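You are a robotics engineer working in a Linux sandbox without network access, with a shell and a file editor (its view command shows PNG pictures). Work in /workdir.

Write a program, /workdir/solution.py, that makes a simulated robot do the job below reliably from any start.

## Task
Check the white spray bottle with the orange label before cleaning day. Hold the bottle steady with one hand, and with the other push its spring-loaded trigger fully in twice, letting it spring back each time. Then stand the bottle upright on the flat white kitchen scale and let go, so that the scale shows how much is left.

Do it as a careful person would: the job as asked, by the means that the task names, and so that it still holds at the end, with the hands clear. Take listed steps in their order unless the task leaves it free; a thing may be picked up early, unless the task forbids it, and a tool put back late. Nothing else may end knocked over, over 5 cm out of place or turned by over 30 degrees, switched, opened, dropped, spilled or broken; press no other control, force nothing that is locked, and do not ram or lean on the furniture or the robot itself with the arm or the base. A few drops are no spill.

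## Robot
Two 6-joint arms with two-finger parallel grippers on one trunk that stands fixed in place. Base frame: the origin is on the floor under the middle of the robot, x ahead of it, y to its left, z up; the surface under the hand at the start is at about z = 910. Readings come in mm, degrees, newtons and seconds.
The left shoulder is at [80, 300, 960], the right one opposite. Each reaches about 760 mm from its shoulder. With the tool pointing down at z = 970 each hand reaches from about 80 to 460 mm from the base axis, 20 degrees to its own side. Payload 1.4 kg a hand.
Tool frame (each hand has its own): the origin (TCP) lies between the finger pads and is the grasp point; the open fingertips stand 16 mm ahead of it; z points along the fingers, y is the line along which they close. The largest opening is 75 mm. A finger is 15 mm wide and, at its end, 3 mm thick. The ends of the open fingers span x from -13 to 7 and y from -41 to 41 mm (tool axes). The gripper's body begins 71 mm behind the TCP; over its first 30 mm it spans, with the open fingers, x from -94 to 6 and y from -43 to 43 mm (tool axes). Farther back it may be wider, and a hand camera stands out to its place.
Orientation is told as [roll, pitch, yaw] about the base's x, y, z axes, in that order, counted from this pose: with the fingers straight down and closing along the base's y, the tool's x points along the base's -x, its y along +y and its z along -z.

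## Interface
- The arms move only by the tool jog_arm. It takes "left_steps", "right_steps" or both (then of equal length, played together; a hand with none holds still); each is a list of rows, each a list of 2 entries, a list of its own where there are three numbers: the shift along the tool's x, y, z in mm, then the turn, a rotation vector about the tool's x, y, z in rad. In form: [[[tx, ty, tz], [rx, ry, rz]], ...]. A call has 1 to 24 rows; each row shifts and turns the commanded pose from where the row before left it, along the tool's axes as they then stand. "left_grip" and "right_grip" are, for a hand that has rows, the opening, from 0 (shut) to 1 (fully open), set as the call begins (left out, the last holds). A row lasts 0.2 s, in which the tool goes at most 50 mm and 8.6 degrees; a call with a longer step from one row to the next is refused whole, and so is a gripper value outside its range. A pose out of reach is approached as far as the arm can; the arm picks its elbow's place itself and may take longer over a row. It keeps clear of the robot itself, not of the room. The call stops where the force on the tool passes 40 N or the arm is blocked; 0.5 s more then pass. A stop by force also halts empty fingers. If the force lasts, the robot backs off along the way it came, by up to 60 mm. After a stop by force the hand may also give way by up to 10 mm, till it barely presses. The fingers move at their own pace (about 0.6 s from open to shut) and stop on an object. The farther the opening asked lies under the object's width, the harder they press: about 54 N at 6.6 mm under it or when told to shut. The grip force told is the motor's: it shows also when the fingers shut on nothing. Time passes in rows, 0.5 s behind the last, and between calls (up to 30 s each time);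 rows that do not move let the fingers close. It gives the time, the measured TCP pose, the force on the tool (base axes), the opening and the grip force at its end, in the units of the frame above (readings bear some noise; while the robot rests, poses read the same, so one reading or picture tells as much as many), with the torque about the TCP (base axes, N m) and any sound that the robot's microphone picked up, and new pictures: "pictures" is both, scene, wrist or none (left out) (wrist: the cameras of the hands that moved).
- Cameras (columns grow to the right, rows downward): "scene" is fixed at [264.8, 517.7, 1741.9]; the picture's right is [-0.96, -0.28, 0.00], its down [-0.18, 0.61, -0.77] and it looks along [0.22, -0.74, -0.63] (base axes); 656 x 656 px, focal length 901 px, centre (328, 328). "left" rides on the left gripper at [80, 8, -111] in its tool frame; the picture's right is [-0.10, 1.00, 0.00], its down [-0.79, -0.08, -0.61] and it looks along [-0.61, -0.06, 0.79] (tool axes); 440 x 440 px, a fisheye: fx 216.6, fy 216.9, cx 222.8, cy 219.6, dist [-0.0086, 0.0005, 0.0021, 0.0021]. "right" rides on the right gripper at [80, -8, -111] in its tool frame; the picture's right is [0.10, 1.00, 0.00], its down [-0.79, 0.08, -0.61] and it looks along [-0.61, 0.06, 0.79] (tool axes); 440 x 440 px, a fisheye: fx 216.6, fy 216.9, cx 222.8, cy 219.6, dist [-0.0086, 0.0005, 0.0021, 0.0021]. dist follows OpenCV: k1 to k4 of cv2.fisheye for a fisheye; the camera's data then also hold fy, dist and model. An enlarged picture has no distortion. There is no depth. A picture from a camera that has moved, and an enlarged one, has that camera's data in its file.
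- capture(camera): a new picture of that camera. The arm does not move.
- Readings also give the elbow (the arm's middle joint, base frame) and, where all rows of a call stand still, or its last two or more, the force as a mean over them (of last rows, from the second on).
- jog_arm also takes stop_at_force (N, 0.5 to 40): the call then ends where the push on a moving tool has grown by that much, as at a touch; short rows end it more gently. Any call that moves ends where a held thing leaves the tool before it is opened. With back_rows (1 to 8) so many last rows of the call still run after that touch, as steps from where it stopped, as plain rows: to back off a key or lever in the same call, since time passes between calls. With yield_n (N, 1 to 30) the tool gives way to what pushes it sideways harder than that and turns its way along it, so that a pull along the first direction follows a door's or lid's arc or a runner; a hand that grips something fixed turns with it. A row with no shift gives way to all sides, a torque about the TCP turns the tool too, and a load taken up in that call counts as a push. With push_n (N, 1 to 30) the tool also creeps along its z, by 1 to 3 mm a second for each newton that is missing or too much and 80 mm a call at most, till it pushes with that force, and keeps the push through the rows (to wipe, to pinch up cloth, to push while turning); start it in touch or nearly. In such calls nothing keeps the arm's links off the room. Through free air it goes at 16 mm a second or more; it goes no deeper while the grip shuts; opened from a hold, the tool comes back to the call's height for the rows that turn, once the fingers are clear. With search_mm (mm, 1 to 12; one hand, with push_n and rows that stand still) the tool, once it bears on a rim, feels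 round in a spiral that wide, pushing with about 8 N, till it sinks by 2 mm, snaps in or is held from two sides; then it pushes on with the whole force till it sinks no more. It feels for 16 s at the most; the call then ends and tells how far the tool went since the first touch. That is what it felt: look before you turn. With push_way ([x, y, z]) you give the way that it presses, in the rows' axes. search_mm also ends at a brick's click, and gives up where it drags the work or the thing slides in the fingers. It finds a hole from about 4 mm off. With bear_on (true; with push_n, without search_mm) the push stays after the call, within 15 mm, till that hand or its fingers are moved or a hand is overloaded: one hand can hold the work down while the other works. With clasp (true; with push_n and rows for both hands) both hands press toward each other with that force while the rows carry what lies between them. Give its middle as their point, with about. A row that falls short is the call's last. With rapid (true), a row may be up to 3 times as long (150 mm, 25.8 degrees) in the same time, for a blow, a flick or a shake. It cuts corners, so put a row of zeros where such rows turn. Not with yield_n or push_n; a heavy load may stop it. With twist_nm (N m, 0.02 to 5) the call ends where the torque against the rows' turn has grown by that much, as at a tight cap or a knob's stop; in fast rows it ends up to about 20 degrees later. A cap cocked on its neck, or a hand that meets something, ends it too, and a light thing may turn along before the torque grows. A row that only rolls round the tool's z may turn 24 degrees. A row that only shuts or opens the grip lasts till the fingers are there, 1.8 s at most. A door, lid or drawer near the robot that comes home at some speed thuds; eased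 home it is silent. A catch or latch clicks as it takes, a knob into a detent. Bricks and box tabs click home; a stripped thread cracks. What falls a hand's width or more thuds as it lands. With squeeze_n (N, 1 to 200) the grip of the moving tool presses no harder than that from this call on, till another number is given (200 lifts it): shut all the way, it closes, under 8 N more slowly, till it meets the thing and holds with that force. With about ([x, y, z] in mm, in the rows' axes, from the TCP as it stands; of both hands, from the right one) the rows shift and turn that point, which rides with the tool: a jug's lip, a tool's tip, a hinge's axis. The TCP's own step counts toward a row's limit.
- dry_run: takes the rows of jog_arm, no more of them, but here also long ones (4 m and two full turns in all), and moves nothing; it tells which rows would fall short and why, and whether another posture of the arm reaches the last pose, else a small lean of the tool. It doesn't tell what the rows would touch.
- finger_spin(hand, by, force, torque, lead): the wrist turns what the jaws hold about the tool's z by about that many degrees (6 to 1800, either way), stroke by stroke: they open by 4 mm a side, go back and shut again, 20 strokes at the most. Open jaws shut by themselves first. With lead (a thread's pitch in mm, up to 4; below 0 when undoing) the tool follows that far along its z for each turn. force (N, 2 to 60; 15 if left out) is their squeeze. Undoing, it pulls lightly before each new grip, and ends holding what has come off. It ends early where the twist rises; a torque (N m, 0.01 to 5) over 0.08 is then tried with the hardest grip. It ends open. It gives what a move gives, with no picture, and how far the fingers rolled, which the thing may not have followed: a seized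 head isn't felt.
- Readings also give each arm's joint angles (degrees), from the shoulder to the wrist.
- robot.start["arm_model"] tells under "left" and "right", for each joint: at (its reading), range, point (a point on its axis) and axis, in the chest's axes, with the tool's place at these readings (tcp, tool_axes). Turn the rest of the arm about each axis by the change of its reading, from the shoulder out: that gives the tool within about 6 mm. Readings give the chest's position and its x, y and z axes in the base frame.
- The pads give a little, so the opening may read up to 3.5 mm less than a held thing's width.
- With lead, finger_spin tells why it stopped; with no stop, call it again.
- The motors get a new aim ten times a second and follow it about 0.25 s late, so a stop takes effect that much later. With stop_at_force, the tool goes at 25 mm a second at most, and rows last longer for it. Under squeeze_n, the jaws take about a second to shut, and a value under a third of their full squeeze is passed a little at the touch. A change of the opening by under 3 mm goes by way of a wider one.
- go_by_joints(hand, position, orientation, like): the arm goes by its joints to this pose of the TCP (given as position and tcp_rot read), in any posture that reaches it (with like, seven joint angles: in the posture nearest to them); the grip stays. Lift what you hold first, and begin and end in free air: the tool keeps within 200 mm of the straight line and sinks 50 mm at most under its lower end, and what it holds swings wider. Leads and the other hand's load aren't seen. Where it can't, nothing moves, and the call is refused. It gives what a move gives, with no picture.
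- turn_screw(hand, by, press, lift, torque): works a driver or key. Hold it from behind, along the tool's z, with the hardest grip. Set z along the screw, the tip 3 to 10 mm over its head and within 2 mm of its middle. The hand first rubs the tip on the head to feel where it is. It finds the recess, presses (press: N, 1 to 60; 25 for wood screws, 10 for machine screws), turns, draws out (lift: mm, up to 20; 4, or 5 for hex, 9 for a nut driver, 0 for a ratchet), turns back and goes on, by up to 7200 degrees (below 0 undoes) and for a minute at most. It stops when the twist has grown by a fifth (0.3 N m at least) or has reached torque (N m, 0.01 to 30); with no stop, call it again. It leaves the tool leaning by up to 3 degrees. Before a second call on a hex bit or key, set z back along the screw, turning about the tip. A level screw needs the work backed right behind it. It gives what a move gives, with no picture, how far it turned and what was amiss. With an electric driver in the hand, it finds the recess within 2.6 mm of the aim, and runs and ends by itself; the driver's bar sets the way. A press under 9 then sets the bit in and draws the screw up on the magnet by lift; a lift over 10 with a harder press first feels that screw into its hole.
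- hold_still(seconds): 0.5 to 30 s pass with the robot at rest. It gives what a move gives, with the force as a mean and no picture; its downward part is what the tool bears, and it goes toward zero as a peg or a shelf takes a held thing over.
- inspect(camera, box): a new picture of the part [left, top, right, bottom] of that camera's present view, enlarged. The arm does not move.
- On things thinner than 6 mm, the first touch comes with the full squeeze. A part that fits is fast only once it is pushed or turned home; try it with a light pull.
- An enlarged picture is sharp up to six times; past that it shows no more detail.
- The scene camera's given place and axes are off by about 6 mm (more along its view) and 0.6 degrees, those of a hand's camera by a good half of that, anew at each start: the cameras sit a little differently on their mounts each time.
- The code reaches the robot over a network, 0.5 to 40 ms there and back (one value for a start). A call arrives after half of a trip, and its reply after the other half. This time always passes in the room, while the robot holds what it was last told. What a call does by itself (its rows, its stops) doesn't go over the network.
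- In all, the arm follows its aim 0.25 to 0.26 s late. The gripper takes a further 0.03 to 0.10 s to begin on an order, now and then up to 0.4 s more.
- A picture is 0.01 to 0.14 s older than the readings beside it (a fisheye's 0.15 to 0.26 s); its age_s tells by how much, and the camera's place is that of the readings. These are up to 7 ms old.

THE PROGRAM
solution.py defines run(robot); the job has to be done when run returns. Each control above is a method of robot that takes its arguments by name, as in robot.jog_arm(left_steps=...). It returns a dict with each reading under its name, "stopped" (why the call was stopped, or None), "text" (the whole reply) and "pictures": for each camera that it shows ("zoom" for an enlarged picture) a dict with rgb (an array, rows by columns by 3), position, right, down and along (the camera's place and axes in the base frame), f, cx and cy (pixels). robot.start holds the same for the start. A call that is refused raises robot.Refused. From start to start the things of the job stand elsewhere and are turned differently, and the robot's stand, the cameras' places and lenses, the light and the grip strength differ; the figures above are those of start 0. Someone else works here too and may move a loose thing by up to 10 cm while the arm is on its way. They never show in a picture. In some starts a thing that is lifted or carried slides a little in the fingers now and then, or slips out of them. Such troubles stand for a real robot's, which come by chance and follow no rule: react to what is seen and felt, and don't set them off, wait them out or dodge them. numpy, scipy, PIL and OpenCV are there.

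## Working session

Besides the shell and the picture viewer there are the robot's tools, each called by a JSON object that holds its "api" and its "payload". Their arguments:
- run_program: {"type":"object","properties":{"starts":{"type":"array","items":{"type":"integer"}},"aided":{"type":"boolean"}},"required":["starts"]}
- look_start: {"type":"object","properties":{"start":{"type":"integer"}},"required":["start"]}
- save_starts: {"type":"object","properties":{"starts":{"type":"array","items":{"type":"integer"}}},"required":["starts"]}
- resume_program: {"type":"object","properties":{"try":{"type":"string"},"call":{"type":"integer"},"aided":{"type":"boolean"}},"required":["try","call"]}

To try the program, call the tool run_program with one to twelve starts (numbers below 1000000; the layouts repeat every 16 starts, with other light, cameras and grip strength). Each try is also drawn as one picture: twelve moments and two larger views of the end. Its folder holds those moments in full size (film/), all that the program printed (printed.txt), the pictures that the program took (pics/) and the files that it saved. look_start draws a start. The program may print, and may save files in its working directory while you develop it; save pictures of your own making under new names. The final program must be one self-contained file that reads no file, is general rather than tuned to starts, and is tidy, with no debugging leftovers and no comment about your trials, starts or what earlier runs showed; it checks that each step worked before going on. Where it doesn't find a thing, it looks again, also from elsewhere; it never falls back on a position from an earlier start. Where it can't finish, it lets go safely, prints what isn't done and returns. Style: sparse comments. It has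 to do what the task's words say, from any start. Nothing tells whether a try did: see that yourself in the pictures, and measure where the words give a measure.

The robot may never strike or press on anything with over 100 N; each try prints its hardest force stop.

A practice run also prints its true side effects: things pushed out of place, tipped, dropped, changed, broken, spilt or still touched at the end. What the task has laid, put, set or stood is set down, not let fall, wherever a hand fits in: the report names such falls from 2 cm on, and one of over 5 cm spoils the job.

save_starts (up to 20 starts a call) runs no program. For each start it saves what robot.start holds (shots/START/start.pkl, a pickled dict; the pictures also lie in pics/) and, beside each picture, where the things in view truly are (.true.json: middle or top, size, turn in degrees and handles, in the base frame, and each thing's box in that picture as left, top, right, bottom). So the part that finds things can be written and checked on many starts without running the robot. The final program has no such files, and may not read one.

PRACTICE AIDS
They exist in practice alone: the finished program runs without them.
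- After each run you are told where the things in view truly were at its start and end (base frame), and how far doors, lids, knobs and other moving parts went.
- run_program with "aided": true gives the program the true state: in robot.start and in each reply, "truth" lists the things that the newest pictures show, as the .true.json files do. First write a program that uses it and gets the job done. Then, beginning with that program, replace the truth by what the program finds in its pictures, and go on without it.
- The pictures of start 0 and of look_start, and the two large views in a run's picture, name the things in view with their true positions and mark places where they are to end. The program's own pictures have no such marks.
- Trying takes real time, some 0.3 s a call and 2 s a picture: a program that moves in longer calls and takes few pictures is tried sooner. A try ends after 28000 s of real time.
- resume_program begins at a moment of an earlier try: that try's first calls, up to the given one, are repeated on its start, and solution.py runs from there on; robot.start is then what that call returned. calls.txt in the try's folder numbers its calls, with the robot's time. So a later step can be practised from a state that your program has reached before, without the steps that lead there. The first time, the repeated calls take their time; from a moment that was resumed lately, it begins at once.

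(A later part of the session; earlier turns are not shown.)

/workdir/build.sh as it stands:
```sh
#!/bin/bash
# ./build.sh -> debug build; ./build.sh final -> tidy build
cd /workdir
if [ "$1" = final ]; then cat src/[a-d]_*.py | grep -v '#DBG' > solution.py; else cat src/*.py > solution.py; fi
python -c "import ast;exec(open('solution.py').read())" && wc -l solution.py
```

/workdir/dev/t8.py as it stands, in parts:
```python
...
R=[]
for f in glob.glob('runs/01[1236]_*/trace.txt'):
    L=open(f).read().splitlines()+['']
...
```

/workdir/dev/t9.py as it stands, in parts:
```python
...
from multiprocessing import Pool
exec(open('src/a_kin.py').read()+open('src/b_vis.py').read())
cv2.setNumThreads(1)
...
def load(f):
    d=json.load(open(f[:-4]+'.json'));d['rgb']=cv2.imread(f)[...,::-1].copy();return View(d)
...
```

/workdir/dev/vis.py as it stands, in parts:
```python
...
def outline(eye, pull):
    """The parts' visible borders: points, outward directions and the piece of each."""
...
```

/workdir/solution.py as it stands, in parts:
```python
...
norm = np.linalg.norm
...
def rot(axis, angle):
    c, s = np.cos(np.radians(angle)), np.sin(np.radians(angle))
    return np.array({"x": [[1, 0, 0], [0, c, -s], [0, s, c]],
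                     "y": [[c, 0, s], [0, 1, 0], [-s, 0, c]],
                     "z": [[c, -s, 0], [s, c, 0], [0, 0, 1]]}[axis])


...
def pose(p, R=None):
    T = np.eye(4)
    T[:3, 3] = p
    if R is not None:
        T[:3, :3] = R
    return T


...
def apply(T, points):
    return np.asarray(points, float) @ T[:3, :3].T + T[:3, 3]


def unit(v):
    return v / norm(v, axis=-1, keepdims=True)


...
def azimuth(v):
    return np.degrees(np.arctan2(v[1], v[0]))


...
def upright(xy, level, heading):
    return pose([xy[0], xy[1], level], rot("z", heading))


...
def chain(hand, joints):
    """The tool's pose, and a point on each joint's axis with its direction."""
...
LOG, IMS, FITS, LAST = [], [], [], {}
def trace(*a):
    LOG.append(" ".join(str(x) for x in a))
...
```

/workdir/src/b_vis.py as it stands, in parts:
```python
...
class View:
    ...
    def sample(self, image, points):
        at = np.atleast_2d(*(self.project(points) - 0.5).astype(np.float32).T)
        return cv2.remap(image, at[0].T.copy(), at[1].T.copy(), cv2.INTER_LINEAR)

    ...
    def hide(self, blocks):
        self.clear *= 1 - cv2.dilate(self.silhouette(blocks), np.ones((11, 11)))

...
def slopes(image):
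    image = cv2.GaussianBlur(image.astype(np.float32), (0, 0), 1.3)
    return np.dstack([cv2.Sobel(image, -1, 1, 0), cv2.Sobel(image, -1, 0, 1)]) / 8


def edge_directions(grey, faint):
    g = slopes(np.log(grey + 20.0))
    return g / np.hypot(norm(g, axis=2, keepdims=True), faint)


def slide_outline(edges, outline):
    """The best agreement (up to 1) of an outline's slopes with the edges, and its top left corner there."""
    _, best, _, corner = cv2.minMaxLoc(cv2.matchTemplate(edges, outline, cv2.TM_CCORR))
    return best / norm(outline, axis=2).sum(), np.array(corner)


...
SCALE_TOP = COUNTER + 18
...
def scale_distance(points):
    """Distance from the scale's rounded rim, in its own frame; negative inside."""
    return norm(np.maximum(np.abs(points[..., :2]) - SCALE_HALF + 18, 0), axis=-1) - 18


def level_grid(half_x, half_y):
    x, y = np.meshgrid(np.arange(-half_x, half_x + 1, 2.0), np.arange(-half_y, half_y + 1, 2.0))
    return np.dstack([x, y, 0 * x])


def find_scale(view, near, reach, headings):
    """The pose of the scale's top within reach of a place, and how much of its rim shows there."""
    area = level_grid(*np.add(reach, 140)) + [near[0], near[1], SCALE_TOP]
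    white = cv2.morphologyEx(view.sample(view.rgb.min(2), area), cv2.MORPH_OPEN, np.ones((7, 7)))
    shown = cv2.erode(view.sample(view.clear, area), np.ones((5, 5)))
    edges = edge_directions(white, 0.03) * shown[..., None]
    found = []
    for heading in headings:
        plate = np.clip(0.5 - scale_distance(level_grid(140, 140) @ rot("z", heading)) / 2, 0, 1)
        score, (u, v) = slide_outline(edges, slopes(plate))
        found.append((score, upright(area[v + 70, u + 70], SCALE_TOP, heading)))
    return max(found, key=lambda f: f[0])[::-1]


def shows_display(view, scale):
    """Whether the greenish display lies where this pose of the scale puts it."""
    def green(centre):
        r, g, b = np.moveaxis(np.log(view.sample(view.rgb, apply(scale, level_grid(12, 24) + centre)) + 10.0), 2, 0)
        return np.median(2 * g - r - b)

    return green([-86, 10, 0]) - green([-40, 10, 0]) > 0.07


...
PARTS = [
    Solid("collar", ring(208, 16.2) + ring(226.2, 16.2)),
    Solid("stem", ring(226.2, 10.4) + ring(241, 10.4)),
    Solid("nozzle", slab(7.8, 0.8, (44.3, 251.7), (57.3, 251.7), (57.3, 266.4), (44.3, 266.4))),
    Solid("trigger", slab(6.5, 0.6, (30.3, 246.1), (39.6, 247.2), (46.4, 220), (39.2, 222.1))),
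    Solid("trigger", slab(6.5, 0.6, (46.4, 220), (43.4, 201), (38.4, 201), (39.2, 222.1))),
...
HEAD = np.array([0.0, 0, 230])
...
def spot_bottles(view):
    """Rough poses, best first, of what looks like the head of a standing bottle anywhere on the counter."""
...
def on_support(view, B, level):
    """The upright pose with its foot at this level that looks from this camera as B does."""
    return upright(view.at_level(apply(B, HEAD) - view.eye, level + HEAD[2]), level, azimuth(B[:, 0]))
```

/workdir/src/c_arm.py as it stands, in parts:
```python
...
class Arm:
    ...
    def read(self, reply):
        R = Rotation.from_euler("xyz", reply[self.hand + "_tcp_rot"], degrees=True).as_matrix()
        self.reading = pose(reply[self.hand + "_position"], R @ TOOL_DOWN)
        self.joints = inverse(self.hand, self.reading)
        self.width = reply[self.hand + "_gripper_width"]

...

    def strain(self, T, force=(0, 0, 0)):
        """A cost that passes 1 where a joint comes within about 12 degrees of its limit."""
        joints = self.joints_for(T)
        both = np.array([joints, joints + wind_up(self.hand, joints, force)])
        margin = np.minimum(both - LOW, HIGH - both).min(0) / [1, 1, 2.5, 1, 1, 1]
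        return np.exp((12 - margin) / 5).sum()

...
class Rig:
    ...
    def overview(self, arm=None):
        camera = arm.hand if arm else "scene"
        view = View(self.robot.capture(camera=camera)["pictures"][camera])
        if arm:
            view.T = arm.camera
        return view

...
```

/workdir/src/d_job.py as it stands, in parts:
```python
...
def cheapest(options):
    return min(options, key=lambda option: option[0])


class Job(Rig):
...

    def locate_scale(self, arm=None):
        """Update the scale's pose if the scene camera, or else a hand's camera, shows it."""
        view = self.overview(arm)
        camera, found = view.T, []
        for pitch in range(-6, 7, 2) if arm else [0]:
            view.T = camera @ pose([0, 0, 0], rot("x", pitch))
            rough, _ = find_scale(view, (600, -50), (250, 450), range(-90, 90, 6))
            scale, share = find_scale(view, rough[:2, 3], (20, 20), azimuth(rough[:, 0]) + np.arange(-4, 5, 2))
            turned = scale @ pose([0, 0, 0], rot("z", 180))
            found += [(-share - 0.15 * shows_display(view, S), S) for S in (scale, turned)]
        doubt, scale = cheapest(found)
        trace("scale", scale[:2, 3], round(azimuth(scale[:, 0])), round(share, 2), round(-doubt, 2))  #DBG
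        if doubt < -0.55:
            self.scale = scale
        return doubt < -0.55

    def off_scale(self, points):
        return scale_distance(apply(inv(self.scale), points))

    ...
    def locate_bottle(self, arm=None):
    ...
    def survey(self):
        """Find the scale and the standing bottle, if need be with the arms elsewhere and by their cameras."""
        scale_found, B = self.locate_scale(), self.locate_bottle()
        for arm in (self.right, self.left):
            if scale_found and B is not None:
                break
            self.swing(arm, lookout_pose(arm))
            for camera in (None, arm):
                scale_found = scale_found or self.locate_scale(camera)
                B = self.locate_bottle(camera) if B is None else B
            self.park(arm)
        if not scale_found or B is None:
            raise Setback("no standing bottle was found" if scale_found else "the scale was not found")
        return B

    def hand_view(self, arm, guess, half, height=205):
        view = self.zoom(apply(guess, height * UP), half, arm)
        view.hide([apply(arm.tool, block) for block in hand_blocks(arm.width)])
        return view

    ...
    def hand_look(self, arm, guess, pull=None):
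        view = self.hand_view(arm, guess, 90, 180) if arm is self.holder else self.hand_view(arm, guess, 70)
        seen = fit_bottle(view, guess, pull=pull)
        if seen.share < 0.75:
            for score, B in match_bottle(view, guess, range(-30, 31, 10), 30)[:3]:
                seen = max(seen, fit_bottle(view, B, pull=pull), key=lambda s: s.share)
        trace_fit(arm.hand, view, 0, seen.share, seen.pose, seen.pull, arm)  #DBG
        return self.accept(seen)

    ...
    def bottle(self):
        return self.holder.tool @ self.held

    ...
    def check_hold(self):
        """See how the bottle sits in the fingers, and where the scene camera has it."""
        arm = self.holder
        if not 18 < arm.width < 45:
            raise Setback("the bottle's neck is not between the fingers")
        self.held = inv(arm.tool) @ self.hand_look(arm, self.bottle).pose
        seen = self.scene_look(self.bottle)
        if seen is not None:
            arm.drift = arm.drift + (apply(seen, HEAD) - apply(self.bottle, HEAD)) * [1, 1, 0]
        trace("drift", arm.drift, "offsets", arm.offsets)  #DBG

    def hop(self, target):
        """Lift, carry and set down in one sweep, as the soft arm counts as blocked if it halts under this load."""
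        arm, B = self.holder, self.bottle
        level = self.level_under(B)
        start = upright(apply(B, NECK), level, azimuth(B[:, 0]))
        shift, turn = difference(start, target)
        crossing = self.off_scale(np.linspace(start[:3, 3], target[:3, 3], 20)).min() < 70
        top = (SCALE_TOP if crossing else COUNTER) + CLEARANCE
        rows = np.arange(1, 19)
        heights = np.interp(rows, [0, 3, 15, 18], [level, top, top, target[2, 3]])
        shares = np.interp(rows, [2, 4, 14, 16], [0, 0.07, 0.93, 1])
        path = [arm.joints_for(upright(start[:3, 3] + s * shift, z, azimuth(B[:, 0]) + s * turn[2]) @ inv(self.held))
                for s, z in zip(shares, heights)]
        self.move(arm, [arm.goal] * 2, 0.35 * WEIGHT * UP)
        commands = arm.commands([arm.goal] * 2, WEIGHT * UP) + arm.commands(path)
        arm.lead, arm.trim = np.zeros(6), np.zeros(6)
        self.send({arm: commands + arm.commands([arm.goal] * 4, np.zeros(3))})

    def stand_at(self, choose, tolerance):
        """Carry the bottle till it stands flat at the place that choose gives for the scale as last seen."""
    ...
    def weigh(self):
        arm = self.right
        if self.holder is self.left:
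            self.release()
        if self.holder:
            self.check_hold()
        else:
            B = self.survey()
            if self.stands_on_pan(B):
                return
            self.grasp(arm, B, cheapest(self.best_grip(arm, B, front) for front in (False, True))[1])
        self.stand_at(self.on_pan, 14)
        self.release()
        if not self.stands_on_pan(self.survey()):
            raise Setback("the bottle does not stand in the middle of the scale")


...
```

View /tmp/a.png

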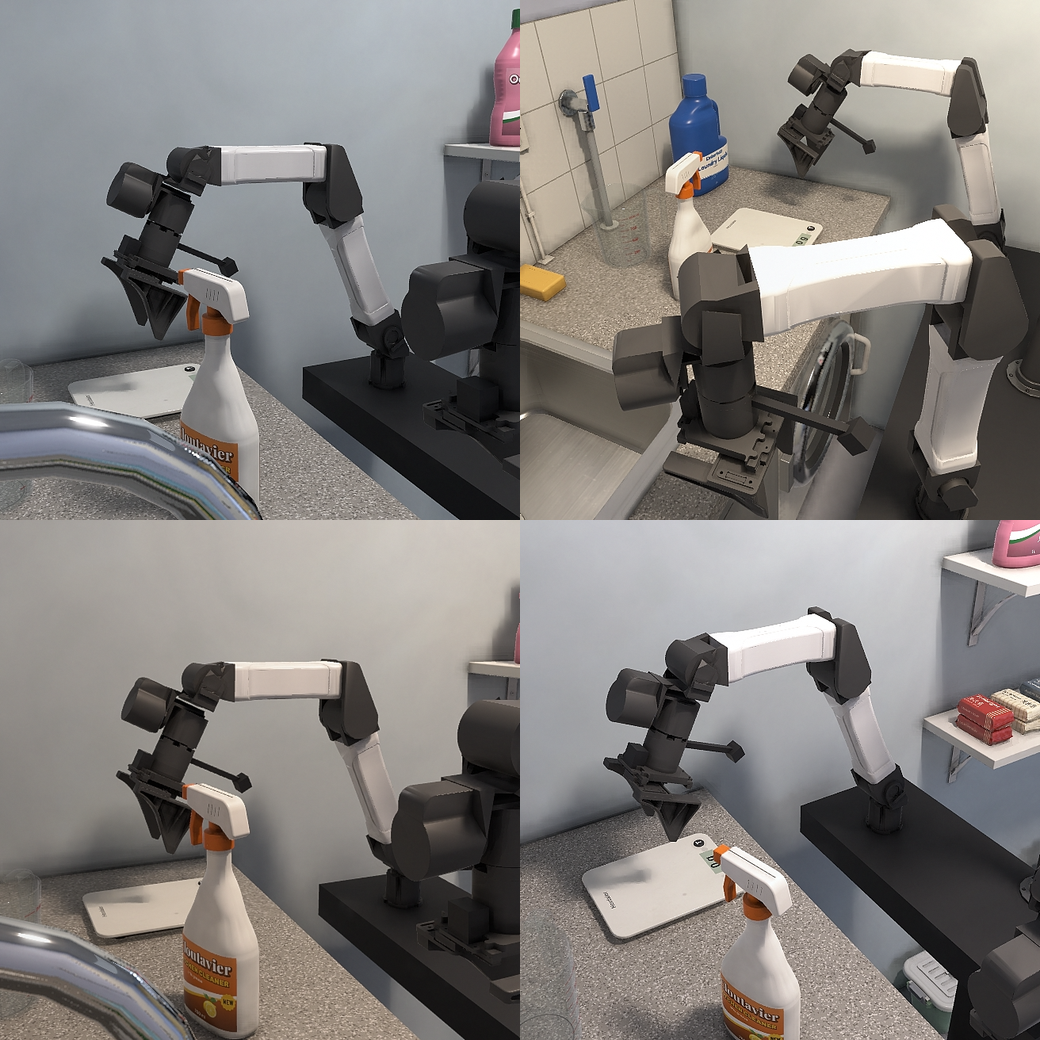

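```bash
cd /workdir && python - <<'E'
p='src/b_vis.py'; s=open(p).read()
a=s.index("def find_scale"); b=s.index("def shows_display")
s=s[:a]+'''def find_scale(view, near, reach, headings):
    """A score and the pose of the scale's top within reach of a place; rim in view but not seen counts against it."""
    area = level_grid(*np.add(reach, 140)) + [near[0], near[1], SCALE_TOP]
    white = cv2.morphologyEx(view.sample(view.rgb.min(2), area), cv2.MORPH_OPEN, np.ones((7, 7)))
    shown = cv2.erode(view.sample(view.clear, area), np.ones((5, 5)))
    edges = np.dstack([edge_directions(white, 0.03) * shown[..., None], -0.4 * shown])
    found = []
    for heading in headings:
        rim = slopes(np.clip(0.5 - scale_distance(level_grid(140, 140) @ rot("z", heading)) / 2, 0, 1))
        score, (u, v) = slide_outline(edges, np.dstack([rim, norm(rim, axis=2)]))
        found.append((score, upright(area[v + 70, u + 70], SCALE_TOP, heading)))
    return max(found, key=lambda f: f[0])


'''+s[b:]
s=s.replace("best / norm(outline, axis=2).sum()","best / norm(outline[..., :2], axis=2).sum()")
open(p,'w').write(s)

p='src/c_arm.py'; s=open(p).read()
s=s.replace('''    def strain(self''','''    def blocks(self):
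        """The corners of rough convex pieces around the arm."""
        _, (_, base, elbow, wrist, *_), _ = chain(self.hand, self.joints)
        drum, palm, tips, camera = apply(self.tool, [[-44, 0, -166], [-44, 0, -75], [0, 0, 0], [80, 0, -111]])
        ball = unit(np.array([p for p in np.ndindex(3, 3, 3) if p != (1, 1, 1)]) - 1.0)
        knots = [p + r * ball for p, r in ((base, 50), (elbow, 75), (wrist, 50), (drum, 70), (palm, 55), (tips, 35))]
        return [np.vstack(pair) for pair in (*zip(knots, knots[1:]), (palm, camera + 25 * ball))]

    def strain(self''')
open(p,'w').write(s)

p='src/d_job.py'; s=open(p).read()
a=s.index("    def locate_scale"); b=s.index("    def off_scale")
s=s[:a]+'''    def locate_scale(self, B, arm=None):
        """Update the scale's pose if the scene camera, or else a hand's camera, shows it past the bottle at B."""
        view = self.overview(arm)
        view.hide([] if arm else self.left.blocks() + self.right.blocks())
        view.hide([] if B is None else [apply(B, solid.points) for solid in PARTS])
        camera, found = view.T, []
        for pitch in range(-6, 7, 2) if arm else [0]:
            view.T = camera @ pose([0, 0, 0], rot("x", pitch))
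            _, rough = find_scale(view, (600, -50), (250, 450), range(-90, 90, 6))
            score, scale = find_scale(view, rough[:2, 3], (20, 20), azimuth(rough[:, 0]) + np.arange(-4, 5, 2))
            turned = scale @ pose([0, 0, 0], rot("z", 180))
            found.append((-score, turned if shows_display(view, turned) and not shows_display(view, scale) else scale))
        doubt, scale = cheapest(found)
        trace("scale", scale[:2, 3], round(azimuth(scale[:, 0])), round(-doubt, 2))  #DBG
        if doubt < -0.18:
            self.scale = scale
        return doubt < -0.18

'''+s[b:]
s=s.replace('''        scale_found, B = self.locate_scale(), self.locate_bottle()
''','''        B = self.locate_bottle()
        scale_found = self.locate_scale(B)
''')
s=s.replace('''                scale_found = scale_found or self.locate_scale(camera)
                B = self.locate_bottle(camera) if B is None else B
''','''                B = self.locate_bottle(camera) if B is None else B
                scale_found = scale_found or self.locate_scale(B, camera)
''')
s=s.replace("            self.locate_scale()\n","            self.locate_scale(self.bottle)\n")
s=s.replace('''            arm.drift = arm.drift + (apply(seen, HEAD) - apply(self.bottle, HEAD)) * [1, 1, 0]
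''','''            arm.drift = arm.drift + (apply(seen, HEAD) - apply(self.bottle, HEAD)) * [1, 1, 0]
            self.held = self.held @ pose([0, 0, 0], rot("z", azimuth(seen[:, 0]) - azimuth(self.bottle[:, 0])))
''')
s=s.replace("[level, top, top, target[2, 3]])","[level, top, top, target[2, 3] - 2]) + np.clip(B[2, 3] - level, -10, 10)")
s=s.replace("self.hand_view(arm, guess, 90, 180)","self.hand_view(arm, guess, 85, 195)")
s=s.replace("self.stand_at(self.on_pan, 14)","self.stand_at(self.on_pan, 12)")
open(p,'w').write(s)

p='src/b_vis.py'; s=open(p).read()
s=s.replace('''        r, g, b = np.moveaxis(np.log(view.sample(view.rgb, apply(scale, level_grid(12, 24) + centre)) + 10.0), 2, 0)
        return np.median(2 * g - r - b)
''','''        patch = apply(scale, level_grid(12, 24) + centre)
        return np.median(np.log(view.sample(view.rgb, patch) + 10.0) @ [-1, 2, -1] * view.sample(view.clear, patch))
''')
open(p,'w').write(s)
E
./build.sh
cat > dev/t7.py <<'E'
import sys,pickle,glob,time,json
exec(open('solution.py').read())
np.set_printoptions(precision=0, suppress=True, linewidth=170)
class Fake:
    def capture(self,camera): return self.start
out=[]
for d in sorted(glob.glob('shots/*'),key=lambda d:int(d[6:])):
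    r=Fake();r.start=pickle.load(open(d+'/start.pkl','rb'));T={t['name']:t for t in json.load(open(d+'/pics/000_scene.true.json'))['things']}
    job=Job(r);v=job.overview();B=on_support(v,spot_bottles(v)[0],910)
    ok=job.locate_scale(B)
    out.append(f"{d[6:]}:{LOG[-1].split()[-1]}{job.scale[:2,3]-T['kitchen scale']['centre'][:2]-B[:2,3]+T['spray bottle']['centre'][:2] if ok else LOG[-1]}{round(azimuth(job.scale[:,0])) if ok else ''}")
print(' | '.join(out))
E
python dev/t7.py | sed 's/\. / /g; s/\.\]/]/g; s/  */ /g'
cat > dev/su.sh <<'E'
#!/bin/bash
# su.sh RUN -> one short summary per start
for d in /workdir/runs/$1_start*; do n=$(basename $d); echo -n "$n: "
python - $d <<'P'
import sys,re
L=open(sys.argv[1]+'/trace.txt').read().splitlines();o=[]
for l in L:
    if l.startswith('scale'):
        if float(l.split()[-1])<.25:o.append('sc'+re.sub(r'\.(?=[ \]])','',re.sub(' +',' ',l[6:])))
    elif ' hop<' in l and 'ff[0. 0. 0.]' in l:
        m=re.search(r'tilt (\d+)',l);o.append('hop'+l.split()[2]+' w'+re.search(r' w([\d.]+)',l)[1]+(' t'+m[1] if m else ''))
    elif l.startswith('SETB'):o.append(l[:60])
    elif l.startswith('on pan'):
        if '-18.' not in l[-7:]:o.append(re.sub(' +',' ',l[3:]))
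    elif '#' in l[:5]:
        p=float(re.search(r'pull (\S+)',l)[1]);s=float(re.search(r'share (\S+)',l)[1])
        if p>3:o.append(f'P{p}'+(l.split("'Tpull',")[1][:-1].replace(' ','/') if 'Tpull' in l else ''))
        if s<.68:o.append(f'{l.split()[0]}{l.split()[1][0]}={s}')
print('; '.join(o))
P
done
E
chmod +x dev/su.sh
```

```text
1102 solution.py
0:0.5[-6 2]0 | 1:0.37[ 1 -2]0 | 2:0.46[-1 -1]0 | 3:0.43[-0 2]0 | 4:0.5[-5 -1]0 | 5:0.47[-3 3]0 | 6:0.43[-0 7]0 | 7:0.4[-2 1]0 | 8:0.43[ 3 -1]0 | 9:0.37[-3 3]0 | 10:0.26[-6 -1]-2 | 11:0.5[-3 -1]0 | 12:0.31[ 2 -4]0 | 13:0.41[0 1]0 | 14:0.29[-3 4]0 | 15:0.46[-1 4]0 | 16:0.47[-5 1]0 | 17:0.44[1 2]0 | 18:0.22[-2 -1]0 | 19:0.43[-5 -1]0 | 20:0.49[-7 2]0 | 21:0.48[-6 2]0 | 22:0.3[4 7]0 | 23:0.21[5 9]0 | 24:0.5[ 2 -4]0 | 25:0.22[ 1 10]0 | 26:0.35[1 4]0 | 27:0.3[-1 3]0 | 28:0.38[ 3 -1]0 | 29:0.33[6 6]2 | 30:0.18[-1 4]0 | 31:0.5[-3 6]0 | 40:0.32[-1 -1]0 | 46:0.32[-2 7]0 | 56:0.44[ 1 -6]0 | 62:0.3[-1 0]0
```

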